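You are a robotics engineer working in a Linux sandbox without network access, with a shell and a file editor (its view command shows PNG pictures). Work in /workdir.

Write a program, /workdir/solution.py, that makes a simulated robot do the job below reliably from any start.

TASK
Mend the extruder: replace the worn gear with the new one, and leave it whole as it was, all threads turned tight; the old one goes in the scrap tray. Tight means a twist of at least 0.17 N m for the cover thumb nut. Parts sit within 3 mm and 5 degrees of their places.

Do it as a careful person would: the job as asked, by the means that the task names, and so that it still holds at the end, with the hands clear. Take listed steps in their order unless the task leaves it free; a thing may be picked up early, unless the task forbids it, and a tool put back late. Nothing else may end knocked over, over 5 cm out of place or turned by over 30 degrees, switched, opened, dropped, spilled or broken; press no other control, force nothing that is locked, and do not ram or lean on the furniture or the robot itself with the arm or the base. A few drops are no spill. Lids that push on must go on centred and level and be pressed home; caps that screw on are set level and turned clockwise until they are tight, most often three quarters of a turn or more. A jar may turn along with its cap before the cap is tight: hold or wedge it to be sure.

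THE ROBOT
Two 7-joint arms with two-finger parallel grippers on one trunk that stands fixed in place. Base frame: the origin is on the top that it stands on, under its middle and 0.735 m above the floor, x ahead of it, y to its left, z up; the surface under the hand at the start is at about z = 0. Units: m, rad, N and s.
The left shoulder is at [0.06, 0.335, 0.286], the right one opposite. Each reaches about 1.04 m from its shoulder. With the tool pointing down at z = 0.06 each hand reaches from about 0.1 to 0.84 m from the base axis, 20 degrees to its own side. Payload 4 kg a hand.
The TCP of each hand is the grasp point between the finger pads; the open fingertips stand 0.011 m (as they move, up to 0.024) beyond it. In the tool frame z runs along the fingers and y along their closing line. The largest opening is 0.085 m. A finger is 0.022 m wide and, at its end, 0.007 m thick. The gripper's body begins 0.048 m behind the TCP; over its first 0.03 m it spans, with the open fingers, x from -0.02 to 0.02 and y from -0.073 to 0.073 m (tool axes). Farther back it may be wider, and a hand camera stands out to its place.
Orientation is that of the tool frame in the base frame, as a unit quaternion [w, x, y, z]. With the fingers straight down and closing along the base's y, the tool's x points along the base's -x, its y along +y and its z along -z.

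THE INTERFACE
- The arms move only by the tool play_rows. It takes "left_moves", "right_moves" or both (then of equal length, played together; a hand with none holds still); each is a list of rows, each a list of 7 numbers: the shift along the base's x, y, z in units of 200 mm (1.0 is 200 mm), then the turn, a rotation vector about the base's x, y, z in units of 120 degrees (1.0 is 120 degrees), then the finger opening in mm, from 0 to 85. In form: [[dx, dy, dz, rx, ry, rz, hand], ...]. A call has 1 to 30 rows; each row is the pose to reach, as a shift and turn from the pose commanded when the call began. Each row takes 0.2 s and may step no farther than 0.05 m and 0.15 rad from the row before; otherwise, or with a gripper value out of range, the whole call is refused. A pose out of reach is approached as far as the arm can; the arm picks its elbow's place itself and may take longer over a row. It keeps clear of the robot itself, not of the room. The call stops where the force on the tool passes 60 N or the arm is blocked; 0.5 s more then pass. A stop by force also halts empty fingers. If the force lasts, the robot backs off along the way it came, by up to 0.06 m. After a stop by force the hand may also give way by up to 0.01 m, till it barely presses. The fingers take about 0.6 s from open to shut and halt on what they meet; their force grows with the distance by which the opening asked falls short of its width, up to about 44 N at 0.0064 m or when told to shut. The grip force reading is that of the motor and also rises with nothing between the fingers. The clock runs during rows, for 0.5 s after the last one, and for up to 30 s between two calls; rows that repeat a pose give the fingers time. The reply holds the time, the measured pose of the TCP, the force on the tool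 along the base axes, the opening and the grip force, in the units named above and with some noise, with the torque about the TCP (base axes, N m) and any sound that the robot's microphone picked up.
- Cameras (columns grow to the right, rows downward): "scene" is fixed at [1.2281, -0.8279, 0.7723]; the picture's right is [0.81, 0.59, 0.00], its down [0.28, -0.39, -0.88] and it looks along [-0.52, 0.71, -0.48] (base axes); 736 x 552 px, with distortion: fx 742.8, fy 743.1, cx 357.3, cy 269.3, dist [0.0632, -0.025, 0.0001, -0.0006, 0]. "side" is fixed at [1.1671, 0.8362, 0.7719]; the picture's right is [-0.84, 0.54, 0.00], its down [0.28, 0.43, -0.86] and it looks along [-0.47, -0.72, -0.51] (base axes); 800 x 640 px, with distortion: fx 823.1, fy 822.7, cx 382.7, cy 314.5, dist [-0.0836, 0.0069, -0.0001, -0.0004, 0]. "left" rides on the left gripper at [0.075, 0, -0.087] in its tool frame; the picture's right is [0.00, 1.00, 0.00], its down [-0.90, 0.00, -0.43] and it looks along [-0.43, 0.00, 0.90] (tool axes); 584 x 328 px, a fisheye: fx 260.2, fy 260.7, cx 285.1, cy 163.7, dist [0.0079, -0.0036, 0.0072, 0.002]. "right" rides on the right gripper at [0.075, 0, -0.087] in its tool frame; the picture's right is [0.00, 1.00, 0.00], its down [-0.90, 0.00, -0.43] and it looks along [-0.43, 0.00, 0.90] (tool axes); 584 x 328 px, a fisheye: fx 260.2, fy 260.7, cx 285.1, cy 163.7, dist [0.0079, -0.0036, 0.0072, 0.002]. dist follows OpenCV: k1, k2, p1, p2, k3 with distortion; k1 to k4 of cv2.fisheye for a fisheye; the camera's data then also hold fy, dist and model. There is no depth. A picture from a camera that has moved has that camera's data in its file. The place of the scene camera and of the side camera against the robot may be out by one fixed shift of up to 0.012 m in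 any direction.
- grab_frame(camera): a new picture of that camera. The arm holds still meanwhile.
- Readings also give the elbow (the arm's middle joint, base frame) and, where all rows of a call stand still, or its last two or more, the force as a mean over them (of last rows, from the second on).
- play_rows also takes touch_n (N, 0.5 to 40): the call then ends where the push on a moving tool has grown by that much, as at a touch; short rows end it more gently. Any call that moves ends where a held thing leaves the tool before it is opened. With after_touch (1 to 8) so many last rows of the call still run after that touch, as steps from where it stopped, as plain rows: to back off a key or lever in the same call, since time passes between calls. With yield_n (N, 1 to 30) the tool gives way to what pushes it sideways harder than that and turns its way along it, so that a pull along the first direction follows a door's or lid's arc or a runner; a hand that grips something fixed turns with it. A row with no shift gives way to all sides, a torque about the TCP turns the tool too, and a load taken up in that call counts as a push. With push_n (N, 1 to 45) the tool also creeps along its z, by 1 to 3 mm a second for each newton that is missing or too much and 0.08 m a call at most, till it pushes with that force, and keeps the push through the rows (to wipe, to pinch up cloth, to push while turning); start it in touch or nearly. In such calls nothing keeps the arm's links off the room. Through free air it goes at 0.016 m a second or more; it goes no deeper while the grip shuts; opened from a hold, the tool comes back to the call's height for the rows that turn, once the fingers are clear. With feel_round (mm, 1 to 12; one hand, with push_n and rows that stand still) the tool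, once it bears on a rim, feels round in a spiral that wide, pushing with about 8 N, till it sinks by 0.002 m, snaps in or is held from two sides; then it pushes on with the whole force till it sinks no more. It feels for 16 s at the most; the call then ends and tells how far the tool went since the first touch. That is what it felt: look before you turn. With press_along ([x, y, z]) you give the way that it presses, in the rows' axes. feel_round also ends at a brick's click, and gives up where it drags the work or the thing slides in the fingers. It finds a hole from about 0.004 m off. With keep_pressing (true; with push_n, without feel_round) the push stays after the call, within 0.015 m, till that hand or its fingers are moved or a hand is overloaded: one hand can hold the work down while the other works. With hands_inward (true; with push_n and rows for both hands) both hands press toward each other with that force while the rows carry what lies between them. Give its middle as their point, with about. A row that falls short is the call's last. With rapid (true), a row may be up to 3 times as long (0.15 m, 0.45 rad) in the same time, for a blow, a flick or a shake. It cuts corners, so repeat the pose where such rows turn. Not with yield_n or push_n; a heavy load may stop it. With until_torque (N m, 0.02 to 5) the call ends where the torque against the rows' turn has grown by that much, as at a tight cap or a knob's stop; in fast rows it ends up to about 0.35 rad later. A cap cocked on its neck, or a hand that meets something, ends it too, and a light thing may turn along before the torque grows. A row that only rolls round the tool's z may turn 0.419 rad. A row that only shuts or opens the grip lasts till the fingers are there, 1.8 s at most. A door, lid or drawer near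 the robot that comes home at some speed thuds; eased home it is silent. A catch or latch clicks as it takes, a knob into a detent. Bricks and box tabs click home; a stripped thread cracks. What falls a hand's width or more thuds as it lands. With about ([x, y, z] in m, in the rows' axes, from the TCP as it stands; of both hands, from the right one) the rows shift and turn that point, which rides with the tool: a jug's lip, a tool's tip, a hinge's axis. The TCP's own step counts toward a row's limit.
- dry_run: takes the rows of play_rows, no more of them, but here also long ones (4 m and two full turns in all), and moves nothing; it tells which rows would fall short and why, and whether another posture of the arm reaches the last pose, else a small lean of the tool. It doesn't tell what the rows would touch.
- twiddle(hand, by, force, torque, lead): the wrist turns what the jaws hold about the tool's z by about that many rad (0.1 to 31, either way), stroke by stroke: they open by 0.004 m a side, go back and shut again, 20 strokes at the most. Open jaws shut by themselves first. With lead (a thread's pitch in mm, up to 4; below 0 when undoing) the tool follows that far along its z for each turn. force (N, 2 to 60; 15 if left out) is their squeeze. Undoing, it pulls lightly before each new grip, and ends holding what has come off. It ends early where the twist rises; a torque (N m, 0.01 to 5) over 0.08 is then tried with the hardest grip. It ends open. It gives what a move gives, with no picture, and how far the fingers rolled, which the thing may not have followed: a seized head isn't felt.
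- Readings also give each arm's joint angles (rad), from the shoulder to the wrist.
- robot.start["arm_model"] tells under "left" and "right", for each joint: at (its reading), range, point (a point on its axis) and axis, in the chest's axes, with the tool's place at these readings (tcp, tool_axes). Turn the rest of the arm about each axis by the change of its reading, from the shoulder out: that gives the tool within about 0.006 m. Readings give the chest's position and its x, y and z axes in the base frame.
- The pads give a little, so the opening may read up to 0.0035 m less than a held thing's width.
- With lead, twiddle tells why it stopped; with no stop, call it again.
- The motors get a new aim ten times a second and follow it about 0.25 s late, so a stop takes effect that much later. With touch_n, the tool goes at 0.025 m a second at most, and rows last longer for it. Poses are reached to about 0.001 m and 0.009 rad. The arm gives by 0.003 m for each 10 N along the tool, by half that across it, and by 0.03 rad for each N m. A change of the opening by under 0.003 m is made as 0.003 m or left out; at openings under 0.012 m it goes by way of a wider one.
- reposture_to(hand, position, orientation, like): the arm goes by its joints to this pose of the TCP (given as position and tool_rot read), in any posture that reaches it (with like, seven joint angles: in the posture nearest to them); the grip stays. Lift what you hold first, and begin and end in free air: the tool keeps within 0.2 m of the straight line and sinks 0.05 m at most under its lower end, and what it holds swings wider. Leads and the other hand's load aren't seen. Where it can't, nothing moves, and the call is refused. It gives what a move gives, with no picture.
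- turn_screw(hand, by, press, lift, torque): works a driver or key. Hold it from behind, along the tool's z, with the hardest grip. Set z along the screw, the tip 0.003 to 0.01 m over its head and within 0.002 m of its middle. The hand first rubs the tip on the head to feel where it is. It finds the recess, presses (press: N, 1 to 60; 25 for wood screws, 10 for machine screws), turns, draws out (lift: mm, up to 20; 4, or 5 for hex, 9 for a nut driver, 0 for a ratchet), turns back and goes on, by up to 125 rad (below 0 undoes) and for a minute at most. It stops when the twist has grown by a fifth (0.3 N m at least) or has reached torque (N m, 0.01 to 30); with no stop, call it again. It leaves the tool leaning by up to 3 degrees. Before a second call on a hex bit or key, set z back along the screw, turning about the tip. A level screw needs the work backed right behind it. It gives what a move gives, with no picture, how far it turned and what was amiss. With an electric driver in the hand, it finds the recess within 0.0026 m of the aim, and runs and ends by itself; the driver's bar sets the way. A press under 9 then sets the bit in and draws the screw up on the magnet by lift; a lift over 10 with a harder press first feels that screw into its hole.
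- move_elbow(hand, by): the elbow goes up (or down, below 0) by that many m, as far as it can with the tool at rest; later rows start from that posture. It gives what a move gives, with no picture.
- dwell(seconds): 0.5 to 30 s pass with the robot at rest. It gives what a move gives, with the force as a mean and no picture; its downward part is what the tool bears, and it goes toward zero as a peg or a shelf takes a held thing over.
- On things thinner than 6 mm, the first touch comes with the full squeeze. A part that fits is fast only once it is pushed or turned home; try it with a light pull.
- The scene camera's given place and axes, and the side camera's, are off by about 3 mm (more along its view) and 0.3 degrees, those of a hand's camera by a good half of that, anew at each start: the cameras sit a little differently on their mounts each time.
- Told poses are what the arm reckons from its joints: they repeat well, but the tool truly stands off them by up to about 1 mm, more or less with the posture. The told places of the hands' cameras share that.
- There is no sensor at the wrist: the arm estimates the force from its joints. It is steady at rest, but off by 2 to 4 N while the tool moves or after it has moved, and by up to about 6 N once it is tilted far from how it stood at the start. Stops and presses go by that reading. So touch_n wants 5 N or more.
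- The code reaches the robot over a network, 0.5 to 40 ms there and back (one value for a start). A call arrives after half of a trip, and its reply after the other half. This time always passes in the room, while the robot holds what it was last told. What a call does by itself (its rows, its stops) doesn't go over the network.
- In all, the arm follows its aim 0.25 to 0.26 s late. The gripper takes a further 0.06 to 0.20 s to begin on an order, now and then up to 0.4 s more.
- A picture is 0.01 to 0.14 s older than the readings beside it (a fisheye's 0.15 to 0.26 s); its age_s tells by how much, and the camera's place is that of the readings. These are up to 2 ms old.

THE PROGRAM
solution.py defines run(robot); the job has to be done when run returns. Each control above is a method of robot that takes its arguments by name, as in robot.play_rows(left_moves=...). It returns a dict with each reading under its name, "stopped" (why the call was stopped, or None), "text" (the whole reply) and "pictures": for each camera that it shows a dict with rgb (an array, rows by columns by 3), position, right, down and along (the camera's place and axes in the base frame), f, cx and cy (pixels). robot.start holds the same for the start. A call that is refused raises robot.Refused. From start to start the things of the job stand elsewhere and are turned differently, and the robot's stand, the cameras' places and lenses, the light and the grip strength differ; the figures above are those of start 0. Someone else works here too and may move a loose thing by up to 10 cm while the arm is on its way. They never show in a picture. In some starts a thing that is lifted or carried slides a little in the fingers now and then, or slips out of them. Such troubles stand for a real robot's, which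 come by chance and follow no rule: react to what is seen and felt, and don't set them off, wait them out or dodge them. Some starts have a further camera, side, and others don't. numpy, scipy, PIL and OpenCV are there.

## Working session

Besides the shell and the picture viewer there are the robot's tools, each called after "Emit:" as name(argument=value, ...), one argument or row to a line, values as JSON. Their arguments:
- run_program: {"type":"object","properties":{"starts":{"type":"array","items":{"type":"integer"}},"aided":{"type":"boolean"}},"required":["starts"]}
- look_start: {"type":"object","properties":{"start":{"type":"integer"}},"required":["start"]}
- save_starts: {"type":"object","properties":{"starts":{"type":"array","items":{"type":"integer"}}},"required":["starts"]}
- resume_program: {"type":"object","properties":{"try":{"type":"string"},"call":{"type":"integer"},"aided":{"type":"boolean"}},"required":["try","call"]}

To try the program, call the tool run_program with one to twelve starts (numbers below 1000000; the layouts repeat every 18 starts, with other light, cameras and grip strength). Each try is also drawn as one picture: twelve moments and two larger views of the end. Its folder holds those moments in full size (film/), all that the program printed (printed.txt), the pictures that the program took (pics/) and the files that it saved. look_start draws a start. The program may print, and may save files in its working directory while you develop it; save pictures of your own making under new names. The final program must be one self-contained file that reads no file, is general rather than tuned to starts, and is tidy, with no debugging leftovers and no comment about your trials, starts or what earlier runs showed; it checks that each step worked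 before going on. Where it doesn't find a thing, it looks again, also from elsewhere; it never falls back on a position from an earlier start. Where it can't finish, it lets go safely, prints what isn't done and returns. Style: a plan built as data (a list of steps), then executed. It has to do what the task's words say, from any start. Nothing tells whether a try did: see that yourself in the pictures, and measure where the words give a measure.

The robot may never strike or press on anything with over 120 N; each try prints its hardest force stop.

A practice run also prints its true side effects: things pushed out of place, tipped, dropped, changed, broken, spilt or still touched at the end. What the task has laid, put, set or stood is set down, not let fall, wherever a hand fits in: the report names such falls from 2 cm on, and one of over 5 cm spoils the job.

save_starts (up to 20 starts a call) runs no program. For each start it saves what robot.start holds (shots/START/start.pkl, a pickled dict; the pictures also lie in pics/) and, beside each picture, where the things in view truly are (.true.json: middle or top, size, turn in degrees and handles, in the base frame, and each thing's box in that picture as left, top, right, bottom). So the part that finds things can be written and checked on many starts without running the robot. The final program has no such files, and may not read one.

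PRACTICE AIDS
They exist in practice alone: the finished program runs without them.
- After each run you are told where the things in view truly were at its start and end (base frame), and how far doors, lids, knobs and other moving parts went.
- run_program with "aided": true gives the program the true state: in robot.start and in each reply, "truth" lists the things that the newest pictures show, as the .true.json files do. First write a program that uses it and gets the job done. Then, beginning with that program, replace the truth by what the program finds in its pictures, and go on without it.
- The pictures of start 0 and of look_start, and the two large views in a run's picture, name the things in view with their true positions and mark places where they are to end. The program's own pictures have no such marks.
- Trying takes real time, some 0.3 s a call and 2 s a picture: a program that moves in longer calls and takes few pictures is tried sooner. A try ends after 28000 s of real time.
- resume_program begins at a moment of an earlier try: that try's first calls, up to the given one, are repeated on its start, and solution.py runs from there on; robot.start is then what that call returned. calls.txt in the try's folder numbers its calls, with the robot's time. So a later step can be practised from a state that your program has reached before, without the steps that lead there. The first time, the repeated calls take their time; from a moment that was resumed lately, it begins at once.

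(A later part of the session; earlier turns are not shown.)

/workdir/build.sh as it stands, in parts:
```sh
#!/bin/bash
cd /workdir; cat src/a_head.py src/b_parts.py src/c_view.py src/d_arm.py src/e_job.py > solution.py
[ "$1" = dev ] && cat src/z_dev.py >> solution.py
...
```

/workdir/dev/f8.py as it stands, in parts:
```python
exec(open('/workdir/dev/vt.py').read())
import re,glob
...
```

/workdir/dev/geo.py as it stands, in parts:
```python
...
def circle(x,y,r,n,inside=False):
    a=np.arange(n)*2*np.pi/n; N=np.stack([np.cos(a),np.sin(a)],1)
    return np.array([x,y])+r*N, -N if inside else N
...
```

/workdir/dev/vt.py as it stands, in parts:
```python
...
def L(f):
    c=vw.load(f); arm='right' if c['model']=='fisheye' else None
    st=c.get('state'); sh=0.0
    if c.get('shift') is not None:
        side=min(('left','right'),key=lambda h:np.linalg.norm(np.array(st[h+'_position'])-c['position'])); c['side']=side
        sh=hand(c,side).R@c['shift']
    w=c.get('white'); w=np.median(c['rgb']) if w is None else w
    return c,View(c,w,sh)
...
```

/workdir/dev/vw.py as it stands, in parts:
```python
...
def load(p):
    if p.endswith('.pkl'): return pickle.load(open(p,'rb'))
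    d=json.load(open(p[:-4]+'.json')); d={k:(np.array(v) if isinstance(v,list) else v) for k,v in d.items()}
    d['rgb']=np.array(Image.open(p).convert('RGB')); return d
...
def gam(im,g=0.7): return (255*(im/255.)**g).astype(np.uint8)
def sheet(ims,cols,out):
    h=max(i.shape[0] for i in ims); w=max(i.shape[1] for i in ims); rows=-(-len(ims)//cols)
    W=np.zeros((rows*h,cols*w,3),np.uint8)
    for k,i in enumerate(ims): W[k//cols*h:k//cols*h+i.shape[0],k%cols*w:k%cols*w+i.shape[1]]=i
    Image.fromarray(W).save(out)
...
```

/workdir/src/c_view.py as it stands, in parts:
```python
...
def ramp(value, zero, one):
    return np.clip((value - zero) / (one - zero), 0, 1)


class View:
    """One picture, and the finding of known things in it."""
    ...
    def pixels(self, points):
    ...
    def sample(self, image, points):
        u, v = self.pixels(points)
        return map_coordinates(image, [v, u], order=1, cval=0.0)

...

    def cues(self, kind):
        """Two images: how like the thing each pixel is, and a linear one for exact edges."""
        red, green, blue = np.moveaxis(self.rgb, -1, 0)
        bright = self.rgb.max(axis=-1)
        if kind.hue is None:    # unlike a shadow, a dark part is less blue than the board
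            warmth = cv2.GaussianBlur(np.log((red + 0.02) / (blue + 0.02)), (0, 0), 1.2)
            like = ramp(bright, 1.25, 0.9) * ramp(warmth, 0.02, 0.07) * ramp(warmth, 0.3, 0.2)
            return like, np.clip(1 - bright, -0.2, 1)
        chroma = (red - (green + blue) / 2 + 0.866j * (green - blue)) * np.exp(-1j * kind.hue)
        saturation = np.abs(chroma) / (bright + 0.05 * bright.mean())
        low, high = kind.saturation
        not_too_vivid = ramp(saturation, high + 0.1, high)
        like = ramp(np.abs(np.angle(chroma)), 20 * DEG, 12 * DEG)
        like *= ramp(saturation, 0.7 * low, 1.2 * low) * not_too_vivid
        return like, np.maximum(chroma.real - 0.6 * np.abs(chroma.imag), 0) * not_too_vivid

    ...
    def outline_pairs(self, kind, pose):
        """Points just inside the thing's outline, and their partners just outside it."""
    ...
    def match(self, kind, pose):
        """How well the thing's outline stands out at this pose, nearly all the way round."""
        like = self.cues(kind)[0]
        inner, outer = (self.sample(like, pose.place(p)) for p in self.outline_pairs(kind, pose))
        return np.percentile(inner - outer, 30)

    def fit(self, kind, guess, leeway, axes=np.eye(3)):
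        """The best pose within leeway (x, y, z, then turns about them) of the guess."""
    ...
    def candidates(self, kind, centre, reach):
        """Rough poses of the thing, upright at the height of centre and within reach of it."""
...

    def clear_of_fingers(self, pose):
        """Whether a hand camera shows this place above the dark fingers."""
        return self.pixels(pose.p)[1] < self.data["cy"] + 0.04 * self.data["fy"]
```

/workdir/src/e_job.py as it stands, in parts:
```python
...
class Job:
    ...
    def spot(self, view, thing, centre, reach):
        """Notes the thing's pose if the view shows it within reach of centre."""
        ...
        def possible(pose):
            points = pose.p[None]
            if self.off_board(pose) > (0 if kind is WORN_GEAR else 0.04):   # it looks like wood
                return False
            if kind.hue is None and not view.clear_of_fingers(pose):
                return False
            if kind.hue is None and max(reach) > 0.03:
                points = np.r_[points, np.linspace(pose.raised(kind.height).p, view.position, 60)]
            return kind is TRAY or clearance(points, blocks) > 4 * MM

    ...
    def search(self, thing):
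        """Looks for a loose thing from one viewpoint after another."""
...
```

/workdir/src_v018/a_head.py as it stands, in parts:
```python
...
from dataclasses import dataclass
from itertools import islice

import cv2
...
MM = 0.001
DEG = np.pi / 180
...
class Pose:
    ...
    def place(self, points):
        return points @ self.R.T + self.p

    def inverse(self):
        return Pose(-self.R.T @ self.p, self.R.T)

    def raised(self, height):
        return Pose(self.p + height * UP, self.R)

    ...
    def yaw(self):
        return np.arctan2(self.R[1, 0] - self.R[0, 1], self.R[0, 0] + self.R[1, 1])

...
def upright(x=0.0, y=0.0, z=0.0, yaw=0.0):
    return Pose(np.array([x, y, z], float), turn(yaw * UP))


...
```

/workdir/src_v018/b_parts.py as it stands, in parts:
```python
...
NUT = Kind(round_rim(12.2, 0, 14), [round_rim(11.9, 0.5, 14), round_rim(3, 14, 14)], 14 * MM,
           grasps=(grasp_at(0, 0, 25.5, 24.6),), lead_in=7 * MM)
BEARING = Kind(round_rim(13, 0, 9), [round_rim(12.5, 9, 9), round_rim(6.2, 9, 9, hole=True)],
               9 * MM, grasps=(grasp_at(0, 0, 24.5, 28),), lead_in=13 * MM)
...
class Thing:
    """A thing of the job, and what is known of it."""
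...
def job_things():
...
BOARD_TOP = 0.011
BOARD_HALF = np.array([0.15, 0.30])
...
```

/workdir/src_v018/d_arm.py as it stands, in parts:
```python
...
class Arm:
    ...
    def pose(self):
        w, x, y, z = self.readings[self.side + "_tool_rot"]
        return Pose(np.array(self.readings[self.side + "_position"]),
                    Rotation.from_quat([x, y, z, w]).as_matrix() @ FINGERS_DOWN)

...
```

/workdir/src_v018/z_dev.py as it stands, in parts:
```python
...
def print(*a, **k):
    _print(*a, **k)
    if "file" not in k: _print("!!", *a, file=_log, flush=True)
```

```bash
cd /workdir; cat > dev/t1.py <<'E'
exec(open('/workdir/dev/vt.py').read())
ims=[]
for run,p,xy in (('020_start363','p017',(.4218,-.0357)),('020_start361','p017',(.4724,-.0876)),('020_start377','p017',(.4748,-.1251)),('020_start360','p017',(.4729,-.0681))):
    c,v=L(f'runs/{run}/{p}.pkl'); P=upright(*xy,.011)
    u,w=v.pixels(P.p); x0,y0=int(u-60),int(w-60)
    box=np.s_[y0:y0+120,x0:x0+120]
    R=lambda im: cv2.resize(im,None,fx=3,fy=3,interpolation=cv2.INTER_CUBIC)
    g=lambda a: np.repeat((np.clip(a,0,1)*255).astype(np.uint8)[...,None],3,-1)
    r,gr,b=np.moveaxis(v.rgb,-1,0); warm=cv2.GaussianBlur(np.log((r+.02)/(b+.02)),(0,0),1.2)
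    ims+= [R(vw.gam(c['rgb'][box])),R(g(v.cues(BEARING)[0][box])),R(g(warm[box]*2+.5)),R(g(v.rgb.max(-1)[box]/1.6))]
    P=v.fit(BEARING,P,[.005,.005,0,0,0,0])
    i,o=v.outline_pairs(BEARING,P)
    for nm,pts in (('in',i),('out',o)):
        print(run,nm,'warm',np.percentile(v.sample(warm,P.place(pts)),[5,30,50,70,95]).round(3)*100,'bright',np.percentile(v.sample(v.rgb.max(-1),P.place(pts)),[5,30,50,70,95]))
vw.sheet(ims,4,'v/a.png')
E
python3 dev/t1.py
```

```text
020_start363 in warm [10.7 11.6 12.1 13.1 14. ] bright [0.45 0.46 0.47 0.48 0.49]
020_start363 out warm [-4.8  2.   4.1  4.7  5.5] bright [0.6  0.65 0.73 0.83 0.89]
020_start361 in warm [2.6 4.6 5.3 6.  7.8] bright [0.33 0.34 0.35 0.36 0.4 ]
020_start361 out warm [-4.8 -2.4 -1.7 -0.9  0.8] bright [0.47 0.52 0.56 0.64 0.73]
020_start377 in warm [10.8 11.6 12.  12.4 13.3] bright [0.36 0.37 0.38 0.39 0.41]
020_start377 out warm [-2.6 -0.2  2.1  2.8  4.1] bright [0.49 0.53 0.55 0.62 0.66]
020_start360 in warm [ 9.1 11.3 12.  12.9 14.3] bright [0.28 0.3  0.3  0.32 0.34]
020_start360 out warm [-3.3 -1.6 -0.1  0.9  6.1] bright [0.35 0.45 0.47 0.5  0.55]
```

View /workdir/v/a.png

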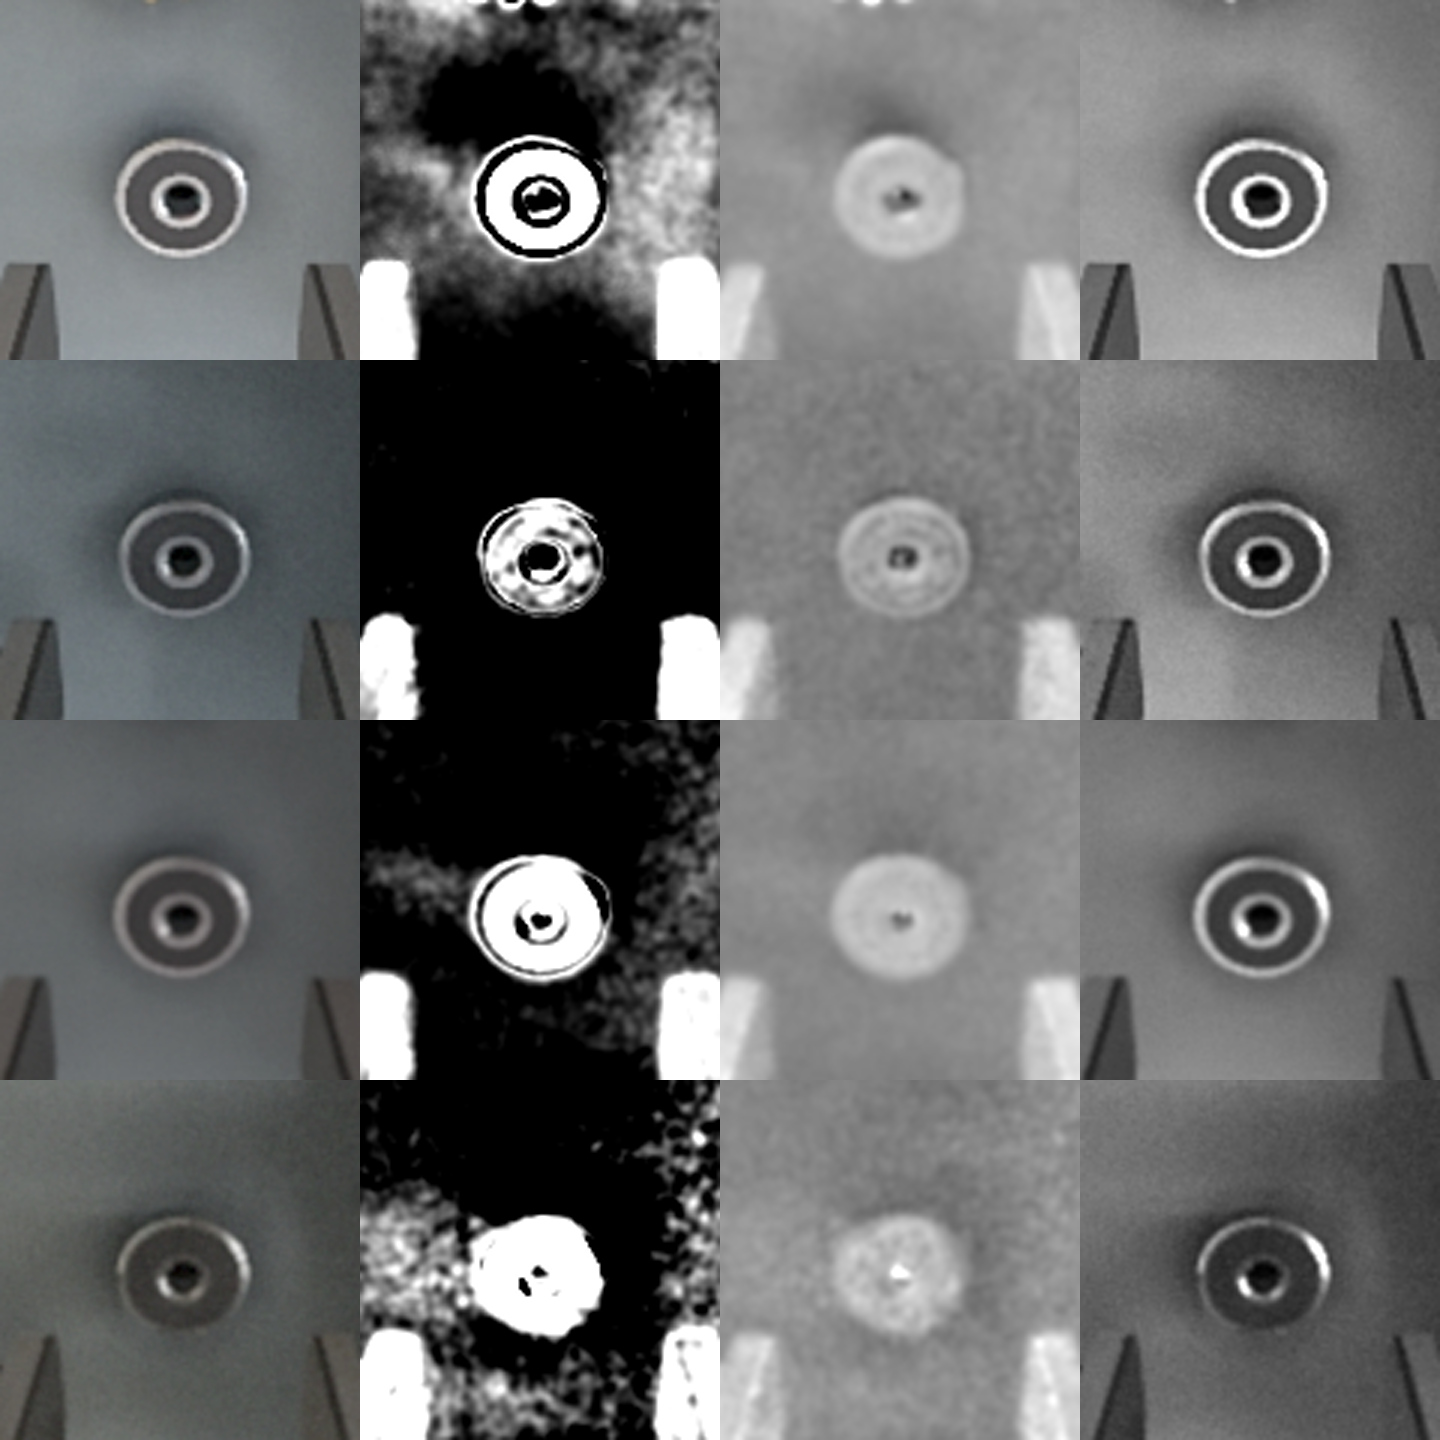

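```bash
cd /workdir; cat > dev/t2.py <<'E'
exec(open('/workdir/dev/vt.py').read())
import re,os
def cases(pats=('016','017','018','020')):
    out=[]
    for pat in pats:
      for d in sorted(glob.glob(f'runs/{pat}_*')):
        if not os.path.exists(d+'/log.txt'): continue
        pic=None
        for l in open(d+'/log.txt'):
            m=re.search(r'PIC (p\d+) (\w+)',l)
            if m: pic=m[1]
            m=re.search(r'= spot (bearing|first nut|second nut) r(\d+) \(([-\d. ]+)\).* m([-\d.]+)',l)
            if m: out.append((d,pic,BEARING if m[1]=='bearing' else NUT,np.array(m[3].split(),float)*MM,float(m[4]),int(m[2])))
            elif d.endswith('363') and 'spot bearing r20 None' in l: out.append((d,pic,BEARING,np.array([.4218,-.0355,.011]),0,20))
    return out
old=View.cues
def mk(sig,lim,lo,hi,eps=.05):
    def cues(self,kind):
        if kind.hue is not None: return old(self,kind)
        red,green,blue=np.moveaxis(self.rgb,-1,0); bright=self.rgb.max(-1)
        warmth=cv2.GaussianBlur(np.log((red+.02)/(blue+.02)),(0,0),1.2)
        board=(np.abs(warmth)<lim).astype(np.float32)
        tint=cv2.blur(warmth*board,(sig,sig))/(cv2.blur(board,(sig,sig))+eps)
        return ramp(bright,1.25,.9)*ramp(warmth-tint,lo,hi)*ramp(warmth,.3,.2),np.clip(1-bright,-.2,1)
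    return cues
if __name__=='__main__':
    C=cases(); V=[L(f'{c[0]}/{c[1]}.pkl')[1] for c in C]
    P=[v.fit(c[2],upright(*c[3]),[.002,.002,0,0,0,0]) if c[4]==0 else upright(*c[3]) for v,c in zip(V,C)]
    print(len(C))
    for name,f in [('old',old)]+[(str(a),mk(*a)) for a in [(81,.07,.02,.07),(81,.07,.02,.06),(81,.07,.015,.055),(121,.07,.02,.06),(61,.07,.02,.06),(81,.09,.02,.06),(81,.06,.02,.06),(81,.07,.01,.05)]]:
        View.cues=f
        m=np.array([v.match(c[2],p) for v,c,p in zip(V,C,P)]); b=np.array([c[2] is BEARING for c in C])
        print(name,'bearing',np.sort(m[b])[:8],'nut',np.sort(m[~b])[:8], [C[i][0][-3:]+C[i][1] for i in np.argsort(m)[:3]])
E
time python3 dev/t2.py
```

```text
186
old bearing [0.4  0.41 0.46 0.5  0.51 0.52 0.52 0.57] nut [0.54 0.58 0.89 0.9  0.95 0.97 0.97 0.97] ['363p060', '363p084', '363p017']
(81, 0.07, 0.02, 0.07) bearing [0.46 0.56 0.66 0.7  0.76 0.83 0.85 0.86] nut [0.79 0.92 0.95 0.96 0.97 0.97 0.98 0.99] ['361p017', '361p041', '363p083']
(81, 0.07, 0.02, 0.06) bearing [0.58 0.7  0.82 0.86 0.9  0.91 0.92 0.94] nut [0.79 0.99 0.99 1.   1.   1.   1.   1.  ] ['361p017', '361p041', '376p013']
(81, 0.07, 0.015, 0.055) bearing [0.7  0.79 0.81 0.81 0.82 0.85 0.89 0.91] nut [0.66 0.93 1.   1.   1.   1.   1.   1.  ] ['376p013', '361p017', '363p083']
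(121, 0.07, 0.02, 0.06) bearing [0.62 0.72 0.76 0.8  0.81 0.82 0.86 0.86] nut [0.7  0.88 0.99 1.   1.   1.   1.   1.  ] ['361p017', '376p013', '361p041']
(61, 0.07, 0.02, 0.06) bearing [0.47 0.62 0.76 0.9  0.91 0.93 0.94 0.97] nut [0.89 0.98 1.   1.   1.   1.   1.   1.  ] ['361p017', '361p041', '363p083']
(81, 0.09, 0.02, 0.06) bearing [0.47 0.56 0.76 0.81 0.85 0.89 0.9  0.91] nut [0.85 0.94 0.97 0.99 0.99 0.99 0.99 1.  ] ['361p017', '361p041', '187p041']
(81, 0.06, 0.02, 0.06) bearing [0.63 0.76 0.84 0.86 0.88 0.89 0.91 0.92] nut [0.66 0.92 1.   1.   1.   1.   1.   1.  ] ['361p017', '376p013', '361p041']
(81, 0.07, 0.01, 0.05) bearing [0.69 0.7  0.73 0.76 0.8  0.82 0.85 0.91] nut [0.54 0.86 1.   1.   1.   1.   1.   1.  ] ['376p013', '363p042', '363p060']
real	0m21.586s
user	0m21.015s
sys	0m0.479s
```

```bash
cd /workdir; cat > dev/t3.py <<'E'
src=open('/workdir/dev/t2.py').read().split("if __name__")[0]; exec(src)
def mk2(sig,lim,lo,hi,k,eps=.05):
    def cues(self,kind):
        if kind.hue is not None: return old(self,kind)
        red,green,blue=np.moveaxis(self.rgb,-1,0); bright=self.rgb.max(-1)
        warmth=cv2.GaussianBlur(np.log((red+.02)/(blue+.02)),(0,0),1.2)
        d=warmth-k*np.log(cv2.GaussianBlur(bright,(0,0),1.2)+.02)
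        board=(np.abs(warmth)<lim).astype(np.float32)
        tint=cv2.blur(d*board,(sig,sig))/(cv2.blur(board,(sig,sig))+eps)
        return ramp(bright,1.25,.9)*ramp(d-tint,lo,hi)*ramp(warmth,.3,.2),np.clip(1-bright,-.2,1)
    return cues
if __name__=='__main__':
    C=cases(); V=[L(f'{c[0]}/{c[1]}.pkl')[1] for c in C]
    P=[v.fit(c[2],upright(*c[3]),[.002,.002,0,0,0,0]) if c[4]==0 else upright(*c[3]) for v,c in zip(V,C)]
    for name,f in [(str(a),mk2(*a)) for a in [(81,.07,.03,.07,.05),(81,.07,.03,.08,.05),(81,.07,.04,.08,.05),(81,.07,.04,.08,.08),(81,.07,.04,.09,.1),(81,.07,.05,.1,.1),(101,.07,.05,.09,.1),(61,.07,.04,.08,.1),(81,.07,.06,.12,.15)]]:
        View.cues=f
        m=np.array([v.match(c[2],p) for v,c,p in zip(V,C,P)]); b=np.array([c[2] is BEARING for c in C])
        print(name,'bearing',np.sort(m[b])[:8],'nut',np.sort(m[~b])[:8], [C[i][0][-3:]+C[i][1] for i in np.argsort(m)[:3]])
E
time python3 dev/t3.py
```

```text
(81, 0.07, 0.03, 0.07, 0.05) bearing [0.88 0.94 0.96 1.   1.   1.   1.   1.  ] nut [0.44 0.79 1.   1.   1.   1.   1.   1.  ] ['376p013', '376p056', '361p017']
(81, 0.07, 0.03, 0.08, 0.05) bearing [0.74 0.84 0.93 0.94 0.95 0.97 0.98 1.  ] nut [0.55 0.83 1.   1.   1.   1.   1.   1.  ] ['376p013', '361p017', '376p056']
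(81, 0.07, 0.04, 0.08, 0.05) bearing [0.68 0.79 0.93 0.93 0.94 0.97 0.99 1.  ] nut [0.69 0.99 1.   1.   1.   1.   1.   1.  ] ['361p017', '376p013', '361p041']
(81, 0.07, 0.04, 0.08, 0.08) bearing [0.93 0.94 0.99 1.   1.   1.   1.   1.  ] nut [0.4  0.82 1.   1.   1.   1.   1.   1.  ] ['376p013', '376p056', '363p042']
(81, 0.07, 0.04, 0.09, 0.1) bearing [0.93 0.94 0.94 0.99 1.   1.   1.   1.  ] nut [0.38 0.7  1.   1.   1.   1.   1.   1.  ] ['376p013', '376p056', '363p042']
(81, 0.07, 0.05, 0.1, 0.1) bearing [0.83 0.89 0.9  0.99 1.   1.   1.   1.  ] nut [0.58 0.89 1.   1.   1.   1.   1.   1.  ] ['376p013', '361p017', '376p056']
(101, 0.07, 0.05, 0.09, 0.1) bearing [0.93 0.97 1.   1.   1.   1.   1.   1.  ] nut [0.32 0.56 1.   1.   1.   1.   1.   1.  ] ['376p013', '376p056', '363p042']
(61, 0.07, 0.04, 0.08, 0.1) bearing [0.93 0.95 0.99 0.99 1.   1.   1.   1.  ] nut [0.55 0.92 1.   1.   1.   1.   1.   1.  ] ['376p013', '376p056', '363p042']
(81, 0.07, 0.06, 0.12, 0.15) bearing [0.8  0.88 0.94 0.95 0.99 0.99 0.99 1.  ] nut [0.51 0.71 1.   1.   1.   1.   1.   1.  ] ['376p013', '376p056', '363p042']
real	0m21.447s
user	0m21.283s
sys	0m0.309s
```

```bash
cd /workdir; cat > dev/t4.py <<'E'
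src=open('/workdir/dev/t3.py').read().split("if __name__=='__main__':\n    C=")[0]; exec(src)
C=[c for c in cases(('020',)) if c[0][-3:]+c[1] in ('376p013','376p056','363p042','361p017')]
ims=[]
for cs in C:
    c,v=L(f'{cs[0]}/{cs[1]}.pkl'); P=upright(*cs[3]); kind=cs[2]
    u,w=v.pixels(P.p); x0,y0=int(u-100),max(int(w-70),0); box=np.s_[y0:y0+140,x0:x0+200]
    R=lambda im: cv2.resize(im,None,fx=1.8,fy=1.8,interpolation=cv2.INTER_CUBIC)
    g=lambda a: np.repeat((np.clip(a,0,1)*255).astype(np.uint8)[...,None],3,-1)
    r,gr,b=np.moveaxis(v.rgb,-1,0); warm=cv2.GaussianBlur(np.log((r+.02)/(b+.02)),(0,0),1.2)
    ims+=[R(vw.gam(c['rgb'][box])),R(g(warm[box]*2+.5)),R(g(old(v,kind)[0][box])),R(g(mk2(81,.07,.04,.08,.05)(v,kind)[0][box]))]
    i,o=v.outline_pairs(kind,P)
    for nm,pts in (('in',i),('out',o)):
        print(cs[0],cs[1],nm,'warm',np.percentile(v.sample(warm,P.place(pts)),[5,30,50,70,95]).round(3)*100,'bright',np.percentile(v.sample(v.rgb.max(-1),P.place(pts)),[5,30,50,70,95]))
vw.sheet(ims,4,'v/a.png')
E
python3 dev/t4.py
```

```text
runs/020_start361 p017 in warm [2.5 4.6 5.3 6.  7.8] bright [0.33 0.34 0.35 0.36 0.4 ]
runs/020_start361 p017 out warm [-4.7 -2.4 -1.7 -0.9  0.8] bright [0.47 0.52 0.56 0.64 0.73]
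runs/020_start363 p042 in warm [10.2 11.9 12.4 12.9 14.1] bright [0.45 0.5  0.56 0.59 0.72]
runs/020_start363 p042 out warm [-0.8  2.5  4.   4.3  5. ] bright [0.73 0.77 0.81 0.91 0.95]
runs/020_start376 p013 in warm [ 6.9  9.6 10.8 11.3 12.2] bright [0.42 0.45 0.46 0.47 0.49]
runs/020_start376 p013 out warm [-1.9 -0.8  2.2  4.1  6.8] bright [0.49 0.55 0.59 0.87 1.01]
runs/020_start376 p056 in warm [ 8.4 10.1 10.7 11.3 12.4] bright [0.41 0.42 0.43 0.44 0.47]
runs/020_start376 p056 out warm [-2.6 -1.4  1.1  4.3  7.8] bright [0.38 0.47 0.59 0.98 1.04]
```

View /workdir/v/a.png

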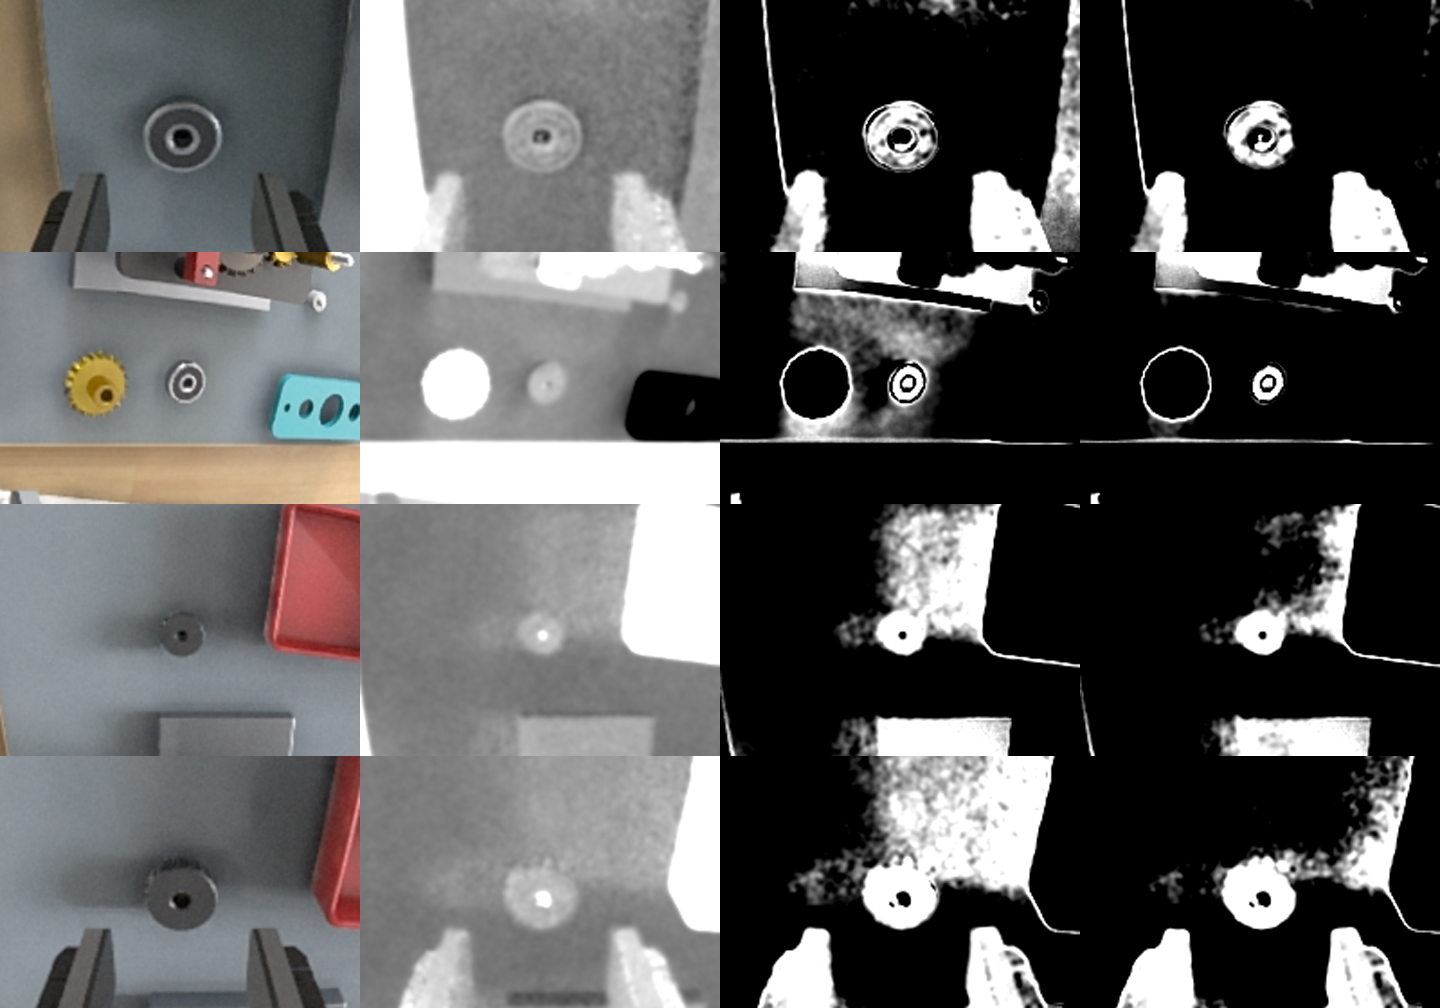

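```bash
cd /workdir; cat > dev/t5.py <<'E'
src=open('/workdir/dev/t3.py').read().split("if __name__=='__main__':\n    C=")[0]; exec(src)
for f in ('d_arm','e_job'): exec(open(f'/workdir/src/{f}.py').read())
def mk3(sig,lim,lo,w,top,k=0,eps=.05):
    def cues(self,kind):
        if kind.hue is not None: return old(self,kind)
        if getattr(self,'_c',(None,))[0] is cues: return self._c[1]
        red,green,blue=np.moveaxis(self.rgb,-1,0); bright=self.rgb.max(-1)
        warmth=cv2.GaussianBlur(np.log((red+.02)/(blue+.02)),(0,0),1.2)
        d=warmth-k*np.log(cv2.GaussianBlur(bright,(0,0),1.2)+.02)
        board=(np.abs(warmth)<lim).astype(np.float32)
        tint=cv2.blur(d*board,(sig,sig))/(cv2.blur(board,(sig,sig))+eps)
        self._c=cues,(ramp(bright,1.25,.9)*np.clip((d-tint-lo)/w,0,top)*ramp(warmth,.3,.2),np.clip(1-bright,-.2,1))
        return self._c[1]
    return cues
def jobs(pats,every):
    out=[]
    for pat in pats:
      for d in sorted(glob.glob(f'runs/{pat}_*')):
        st=None;n=0
        for l in open(d+'/log.txt'):
            m=re.match(r'STEP .* call (\d+)',l)
            if m: st=pickle.load(open(f'{d}/state{int(m[1]):03d}.pk','rb'))
            m=re.search(r'PIC (p\d+) right',l)
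            if m and st['frame'] and st['things']['tray'][1] and not st['step'].startswith('remove'):
                c,v=L(f'{d}/{m[1]}.pkl')
                if c['held']: continue
                n+=1
                if n%every: continue
                j=Job.__new__(Job); j.things=job_things(); j.frame=Pose(*st['frame'])
                for k,(s,p,u) in st['things'].items(): j.things[k].seated=s; j.things[k].pose=p and Pose(*p)
                out.append((d[-3:]+m[1],j,v))
    return out
def false_best(j,v,kind):
    th=Thing('x',kind); best=[(-1,None)]
    find=v.find
    def f2(kind,centre,reach,possible):
        rough=filter(possible,v.candidates(kind,centre,reach))
        for p in islice(rough,4):
            p=v.fit(kind,p,[.005,.005,0,0,0,0]); best.append((v.match(kind,p),p))
    v.find=f2; j.spot(v,th,j.frame.raised(BOARD_TOP),BOARD_HALF+.03); del v.find
    return max(best,key=lambda b:b[0])
if __name__=='__main__':
    C=cases(); V=[L(f'{c[0]}/{c[1]}.pkl')[1] for c in C]
    P=[v.fit(c[2],upright(*c[3]),[.002,.002,0,0,0,0]) if c[4]==0 else upright(*c[3]) for v,c in zip(V,C)]
    J=jobs(('018','020'),3); print(len(J))
    for name,f in [('old',old)]+[(str(a),mk3(*a)) for a in eval(sys.argv[1])]:
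        View.cues=f
        m=np.array([v.match(c[2],p) for v,c,p in zip(V,C,P)]); b=np.array([c[2] is BEARING for c in C])
        print(name,'bearing',np.sort(m[b])[:5],'nut',np.sort(m[~b])[:5], [C[i][0][-3:]+C[i][1] for i in np.argsort(m)[:3]])
        F=[(false_best(j,v,k),n,k is NUT,j) for n,j,v in J for k in (NUT,BEARING)]
        F.sort(key=lambda f:-f[0][0])
        print('    false',[(round(float(f[0][0]),2),f[1],'N' if f[2] else 'B',((f[3].frame.inverse()@f[0][1]).p[:2]*1000).round().tolist()) for f in F[:6] if f[0][1]],flush=True)
E
time python3 dev/t5.py "[(81,.07,.01,.06,2),(81,.07,.015,.05,1.5),(81,.07,.02,.06,1.5,.04)]"
```

```text
119
old bearing [0.4  0.41 0.46 0.5  0.51] nut [0.54 0.58 0.89 0.9  0.95] ['363p060', '363p084', '363p017']
    false [(0.78, '376p022', 'B', [178.0, 155.0]), (0.55, '187p031', 'B', [165.0, 193.0]), (0.47, '193p051', 'N', [-13.0, 131.0]), (0.44, '363p090', 'N', [-16.0, 126.0]), (0.43, '363p077', 'N', [-5.0, 117.0]), (0.42, '362p021', 'N', [14.0, 187.0])]
(81, 0.07, 0.01, 0.06, 2) bearing [0.55 0.63 0.72 0.74 0.75] nut [0.95 1.01 1.02 1.06 1.07] ['361p017', '361p041', '363p083']
    false [(1.13, '376p022', 'B', [178.0, 155.0]), (0.66, '187p031', 'B', [165.0, 193.0]), (0.53, '189p052', 'B', [177.0, 184.0]), (0.46, '362p021', 'N', [14.0, 187.0]), (0.45, '363p077', 'N', [-5.0, 117.0]), (0.45, '362p021', 'B', [19.0, 188.0])]
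(81, 0.07, 0.015, 0.05, 1.5) bearing [0.56 0.66 0.76 0.78 0.8 ] nut [1.04 1.06 1.12 1.17 1.19] ['361p017', '361p041', '363p083']
    false [(1.17, '376p022', 'B', [178.0, 155.0]), (0.67, '187p031', 'B', [165.0, 193.0]), (0.5, '363p090', 'N', [-16.0, 126.0]), (0.47, '363p077', 'N', [-5.0, 117.0]), (0.44, '362p021', 'N', [14.0, 187.0]), (0.41, '189p052', 'B', [177.0, 184.0])]
(81, 0.07, 0.02, 0.06, 1.5, 0.04) bearing [0.7  0.8  0.9  0.92 0.98] nut [1.01 1.25 1.26 1.29 1.32] ['361p017', '361p041', '187p041']
    false [(0.83, '365p041', 'N', [154.0, 104.0]), (0.67, '187p031', 'B', [165.0, 193.0]), (0.59, '372p041', 'B', [141.0, 121.0]), (0.56, '362p021', 'N', [14.0, 187.0]), (0.55, '363p084', 'N', [151.0, 88.0]), (0.52, '185p041', 'N', [144.0, 144.0])]
real	1m9.039s
user	1m4.208s
sys	0m4.588s
```

```bash
cd /workdir; cat > dev/t6.py <<'E'
src=open('/workdir/dev/t5.py').read().split("if __name__=='__main__':\n    C=")[0]; exec(src)
f=mk3(81,.07,.02,.06,1.5,.04); View.cues=f
J={n:(j,v) for n,j,v in jobs(('018','020'),3)}
ims=[]
for n,xy in (('376p022',(178,155)),('187p031',(165,193)),('365p041',(154,104)),('372p041',(141,121)),('362p021',(14,187)),('363p090',(-16,126))):
    j,v=J[n]; P=j.frame@upright(xy[0]*MM,xy[1]*MM,.02)
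    u,w=v.pixels(P.p); x0,y0=int(np.clip(u-60,0,584-120)),int(np.clip(w-50,0,228)); box=np.s_[y0:y0+100,x0:x0+120]
    R=lambda im: cv2.resize(im,None,fx=2,fy=2,interpolation=cv2.INTER_CUBIC)
    g=lambda a: np.repeat((np.clip(a,0,1)*255).astype(np.uint8)[...,None],3,-1)
    a=R(vw.gam(v.data['rgb'][box])).copy(); cv2.circle(a,(int((u-x0)*2),int((w-y0)*2)),3,(255,0,255),-1)
    ims+=[a,R(g(v.cues(NUT)[0][box]/1.5))]
vw.sheet(ims,6,'v/a.png')
E
python3 dev/t6.py
```

```text
(no output)
```

View /workdir/v/a.png

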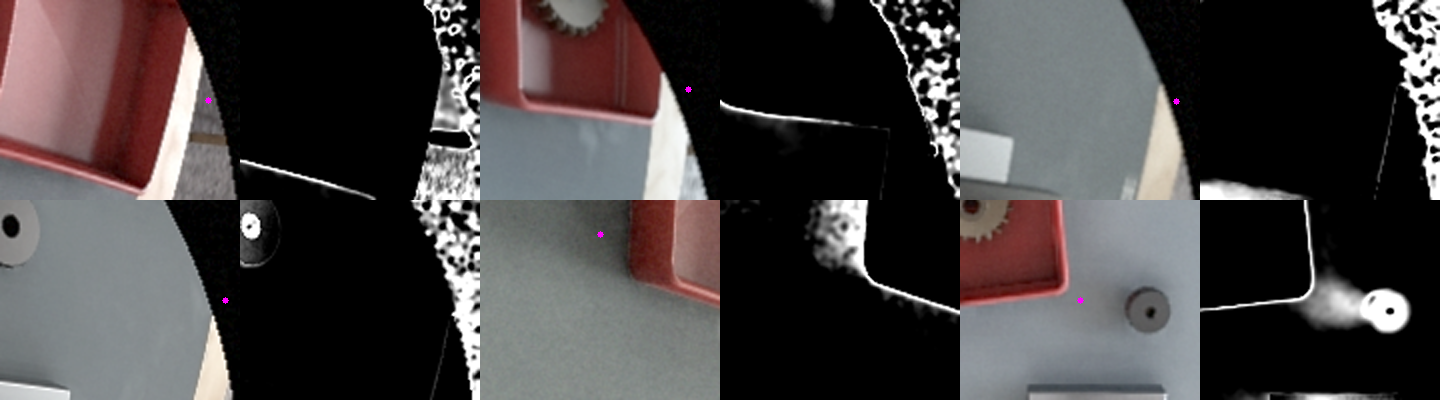

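```bash
cd /workdir; python3 - <<'E'
def sub(f,a,b):
    s=open(f).read(); assert s.count(a)==1,(f,a,s.count(a)); open(f,'w').write(s.replace(a,b))
sub('src/c_view.py','''        if kind.hue is None:    # unlike a shadow, a dark part is less blue than the board
            warmth = cv2.GaussianBlur(np.log((red + 0.02) / (blue + 0.02)), (0, 0), 1.2)
            like = ramp(bright, 1.25, 0.9) * ramp(warmth, 0.02, 0.07) * ramp(warmth, 0.3, 0.2)
            return like, np.clip(1 - bright, -0.2, 1)
''','''        if kind.hue is None:
            return self.dark_parts, np.clip(1 - bright, -0.2, 1)
''')
sub('src/c_view.py','''    def cues(self, kind):
''','''    @cached_property
    def dark_parts(self):
        """Unlike a shadow, a dark part is less blue than the board round it."""
        red, _, blue = np.moveaxis(cv2.GaussianBlur(np.log(self.rgb + 0.02), (0, 0), 1.2), -1, 0)
        warmth, bright = red - blue, self.rgb.max(axis=-1)
        cue = warmth - 0.04 * blue
        board = np.float32((np.abs(warmth) < 0.07) & (bright > 0.15))
        usual = cv2.blur(cue * board, (81, 81)) / (cv2.blur(board, (81, 81)) + 0.05)
        grey = ramp(warmth, 0.3, 0.2) * ramp(bright, 1.25, 0.9) * ramp(bright, 0.06, 0.12)
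        return 1.5 * ramp(cue - usual, 0.02, 0.11) * grey

    def cues(self, kind):
''')
sub('src/c_view.py','''    def clear_of_fingers(self, pose):
        """Whether a hand camera shows this place above the dark fingers."""
        return self.pixels(pose.p)[1] < self.data["cy"] + 0.04 * self.data["fy"]
''','''    def shows_plainly(self, pose):
        """Whether a hand camera shows this place above the dark fingers and off the dark margin."""
        (u, v), data = self.pixels(pose.p), self.data
        return v < data["cy"] + 0.04 * data["fy"] and abs(u - data["cx"]) < 0.85 * data["f"]
''')
sub('src/e_job.py','view.clear_of_fingers(pose)','view.shows_plainly(pose)')
sub('src/a_head.py','from itertools import islice\n','from functools import cached_property\nfrom itertools import islice\n')
E
python3 dev/t5.py "[]"; cat > dev/t7.py <<'E'
src=open('/workdir/dev/t2.py').read().split("if __name__")[0]; exec(src)
C=cases(); b=[]
for c in C:
    v=L(f'{c[0]}/{c[1]}.pkl')[1]; P=upright(*c[3]); b.append(np.percentile(v.sample(v.rgb.max(-1),P.place(v.outline_pairs(c[2],P)[0])),30))
print('inner bright',np.sort(b)[:8],np.sort(b)[-5:])
res=[]
for d in sorted(glob.glob('runs/018_*')+glob.glob('runs/020_*')+glob.glob('runs/016_*')):
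    t=open(d+'/log.txt').read().split('STEP inspect')[-1]
    p=re.search(r'PIC (p\d+)',t)[1]; m=re.search(r'check_cover \(([-\d. ]+)\) yaw([-\d.]+)',t)
    F=upright(*np.array(m[1].split(),float)*MM,float(m[2])*DEG); v=L(f'{d}/{p}.pkl')[1]
    res+=[v.match(NUT,F@upright(0,y,.101)) for y in (-.052,.052)]
print('seated',np.sort(res)[:12])
E
python3 dev/t7.py
```

```text
119
old bearing [0.74 0.83 0.93 0.95 1.02] nut [1.01 1.24 1.3  1.33 1.36] ['361p017', '361p041', '187p041']
    false [(0.58, '362p021', 'N', [14.0, 187.0]), (0.47, '362p021', 'B', [19.0, 188.0]), (0.4, '363p090', 'N', [-16.0, 126.0]), (0.37, '363p077', 'N', [-5.0, 117.0]), (0.3, '376p022', 'B', [4.0, 131.0]), (0.29, '363p077', 'B', [-3.0, 119.0])]
inner bright [0.16 0.17 0.19 0.22 0.27 0.27 0.27 0.28] [0.61 0.65 0.65 0.7  0.72]
seated [0. 0. 0. 0. 0. 0. 0. 0. 0. 0. 0. 0.]
```

```bash
cd /workdir; cat > dev/scores.sh <<'E'
#!/bin/bash
# lowest match scores per thing and every miss, for runs matching $1
for n in "new gear" "worn gear" tray cover idler bearing "first nut" "second nut"; do echo -n "$n: "; grep -H "= spot $n r" /workdir/runs/$1/log.txt | grep -v None | sed -E 's/.*start([0-9]+).* (r[0-9]+) .* m([-0-9.]+)$/\3@\1\2/' | sort -n | head -6 | tr '\n' ' '; echo; done
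grep -H "= spot .* None" /workdir/runs/$1/log.txt | sed -E 's/.*start([0-9]+).*spot (.*) None/\1 \2/' | sort | uniq -c | awk '{$1=$1};1' | tr '\n' ';'
E
chmod +x dev/scores.sh; dev/scores.sh '0[12][80]_*'; echo; dev/lg 020_start375 78 86 200; dev/lg 020_start366 293 306 160
```

```text
new gear: 0.81@189r330 0.81@191r330 0.95@360r20 0.97@185r330 1.00@180r20 1.00@180r20 
worn gear: 0.51@185r20 0.92@364r20 1.00@180r20 1.00@180r20 1.00@180r20 1.00@181r20 
tray: 1.00@180r20 1.00@180r20 1.00@180r20 1.00@180r330 1.00@181r20 1.00@181r20 
cover: 1.00@180r20 1.00@180r20 1.00@181r20 1.00@181r20 1.00@183r20 1.00@183r20 
idler: 1.00@180r20 1.00@180r20 1.00@181r20 1.00@181r20 1.00@183r20 1.00@183r20 
bearing: 0.50@363r330 0.51@361r20 0.52@363r330 0.52@363r330 0.58@361r20 0.80@377r20 
first nut: 0.95@190r20 0.97@361r20 0.98@361r20 1.00@180r20 1.00@180r20 1.00@181r20 
second nut: 0.54@376r20 0.57@376r330 0.90@361r20 0.97@183r20 0.97@365r20 0.98@183r20 
6 0 tray;1 181 new gear r20;1 189 new gear r330;1 2 tray;1 2 worn gear;3 363 bearing r110;3 363 bearing r20;53 363 bearing r330;1 366 bearing r20;1 376 second nut r110;1 376 second nut r20;1 377 new gear r20;2 4 idler;2 4 tray;
  #78 r take_seated {20} (570.4 -122.2 138.1) yaw26.3 F(1 -2 -3) Tz-0.03 o=24.9/42 w=2.53 ez=0.49 
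  #79 r glide  (570.6 -121.9 168.6) yaw26.3 F(1 -1 -2) Tz0.13 o=24.9/42 w=2.56 ez=0.51 
    = free_place (42.2 -117.8 11.0) yaw0.0
  #80 r roll<travel  (570.6 -122.1 168.2) yaw-82.5 F(1 0 -3) Tz-0.06 o=24.9/44 w=1.39 ez=0.61 
  #81 r glide  (612.4 -188.3 167.3) yaw-90.2 F(-0 1 -2) Tz0.01 o=24.9/43 w=1.41 ez=0.60 
  #82 r glide  (613.1 -187.4 77.9) yaw-90.1 F(0 0 -1) Tz-0.02 o=0.0/34 w=1.43 ez=0.57 ['heard: thud', 'row 4: the held thing left the tool
!! remove first nut: the first nut slipped out of the fingers
  #83 r set_jaws<recover  (613.0 -187.4 77.9) yaw-90.1 F(-0 0 -1) Tz-0.05 o=29.9/0 w=1.43 ez=0.57 
  #84 r glide  (613.0 -187.2 168.3) yaw-90.1 F(2 -1 -1) Tz-0.06 o=29.9/0 w=1.40 ez=0.60 
  #85 r glide  (613.7 -207.5 200.1) yaw-90.1 F(2 -1 -0) Tz0.09 o=29.9/0 w=1.43 ez=0.61 
  #86 PIC p008 right
    = spot first nut r330 (611.0 -185.7 11.0) yaw-0.2 m1.00
STEP check cover call 86
  #293 r glide  (424.0 -15.8 168.0) yaw-90.6 F(2 -1 -1) Tz0.23 o=42.0/0 w=0.72 ez=0.64 
  #294 r glide  (423.6 -15.9 79.9) yaw-90.6 F(0 -1 -1) Tz-0.01 o=42.0/0 w=0.69 ez=0.61 
  #295 PIC p040 right
    = spot bearing r20 (423.7 -16.3 11.0) yaw-0.6 m1.00
  #296 r glide  (423.6 -16.0 80.3) yaw-90.6 F(0 -1 -1) Tz-0.02 o=42.0/0 w=0.69 ez=0.61 
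  #297 r feel_down {7} (423.5 -16.3 35.5) yaw-90.6 F(-1 -0 -1) Tz0.09 o=42.0/0 w=0.67 ez=0.59 
    = feel_down short -0.0
  #298 r set_jaws<close_on  (423.7 -16.4 35.6) yaw-90.6 F(0 -0 -0) Tz0.05 o=0.0/23 w=0.67 ez=0.59 
!! install bearing: the fingers did not get hold of the bearing
  #299 r set_jaws<recover  (423.6 -16.4 35.5) yaw-90.6 F(0 -1 -1) Tz0.04 o=30.0/0 w=0.67 ez=0.59 
  #300 r glide  (422.9 -16.6 168.2) yaw-90.6 F(1 -1 -0) Tz0.13 o=30.0/0 w=0.71 ez=0.64 
    = best_grasp 0 (423.7 -16.3 35.5) yaw-90.6 room 16
  #301 r glide  (423.6 -16.6 79.9) yaw-90.6 F(0 -0 -1) Tz0.11 o=42.0/0 w=0.69 ez=0.61 
  #302 PIC p041 right
    = spot bearing r20 None
    = spot bearing r110 (435.5 41.8 11.0) yaw-0.6 m0.89
    = best_grasp 0 (435.5 41.8 35.5) yaw-150.6 room 11
  #303 r glide  (423.8 -16.4 168.1) yaw-90.6 F(2 -1 -2) Tz0.06 o=42.0/0 w=0.73 ez=0.64 
  #304 r glide  (435.9 42.7 167.7) yaw-150.5 F(1 -1 0) Tz0.22 o=42.0/0 w=-0.25 ez=0.62 
  #305 r glide  (435.8 42.1 80.0) yaw-151.0 F(0 -1 -1) Tz0.08 o=42.0/0 w=-0.26 ez=0.59 
  #306 PIC p042 right
    = spot bearing r20 (435.2 42.0 11.0) yaw-0.6 m0.98
```

```bash
cd /workdir; cat > dev/t8.py <<'E'
exec(open('/workdir/dev/vt.py').read())
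import re
ims=[];res=[];res2=[];res0=[]
for i,d in enumerate(sorted(glob.glob('runs/018_*')+glob.glob('runs/020_*'))):
    T=open(d+'/log.txt').read(); t=T.split('STEP inspect')[1]
    p=re.search(r'PIC (p\d+)',t)[1]; m=re.search(r'check_cover \(([-\d. ]+)\) yaw([-\d.]+)',t)
    F=upright(*np.array(m[1].split(),float)*MM,float(m[2])*DEG); c,v=L(f'{d}/{p}.pkl')
    res+=[v.match(NUT,F@upright(0,y,.101)) for y in (-.052,.052)]
    if i in(0,11,13):
        g=lambda a: np.repeat((np.clip(a,0,1)*255).astype(np.uint8)[...,None],3,-1)
        r,gr,b=np.moveaxis(v.rgb,-1,0); warm=cv2.GaussianBlur(np.log((r+.02)/(b+.02)),(0,0),1.2)
        a=vw.gam(c['rgb']).copy()
        for y in (-.052,.052):
            for pts in v.outline_pairs(NUT,F@upright(0,y,.101)):
                for u,w in zip(*v.pixels((F@upright(0,y,.101)).place(pts))): cv2.circle(a,(int(u),int(w)),1,(255,0,255),-1)
        ims+=[x[:220,60:520] for x in (a,g(warm*2+.5),g(v.dark_parts))]
print(np.array(res)); vw.sheet(ims,3,'v/a.png')
E
python3 dev/t8.py
```

```text
[1.46 1.5  1.47 1.26 1.5  1.14 1.24 1.5  1.5  1.04 1.5  1.48 1.42 1.29 1.2  0.85 1.48 1.21 1.5  1.5  1.5  1.5  0.99 0.84 1.5  1.05 1.14 1.34 1.5  1.5  1.27 1.28 1.41 1.5  1.42 1.45 1.49 1.37 1.47 1.5  1.5  1.32 1.5
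 1.3 ]
```

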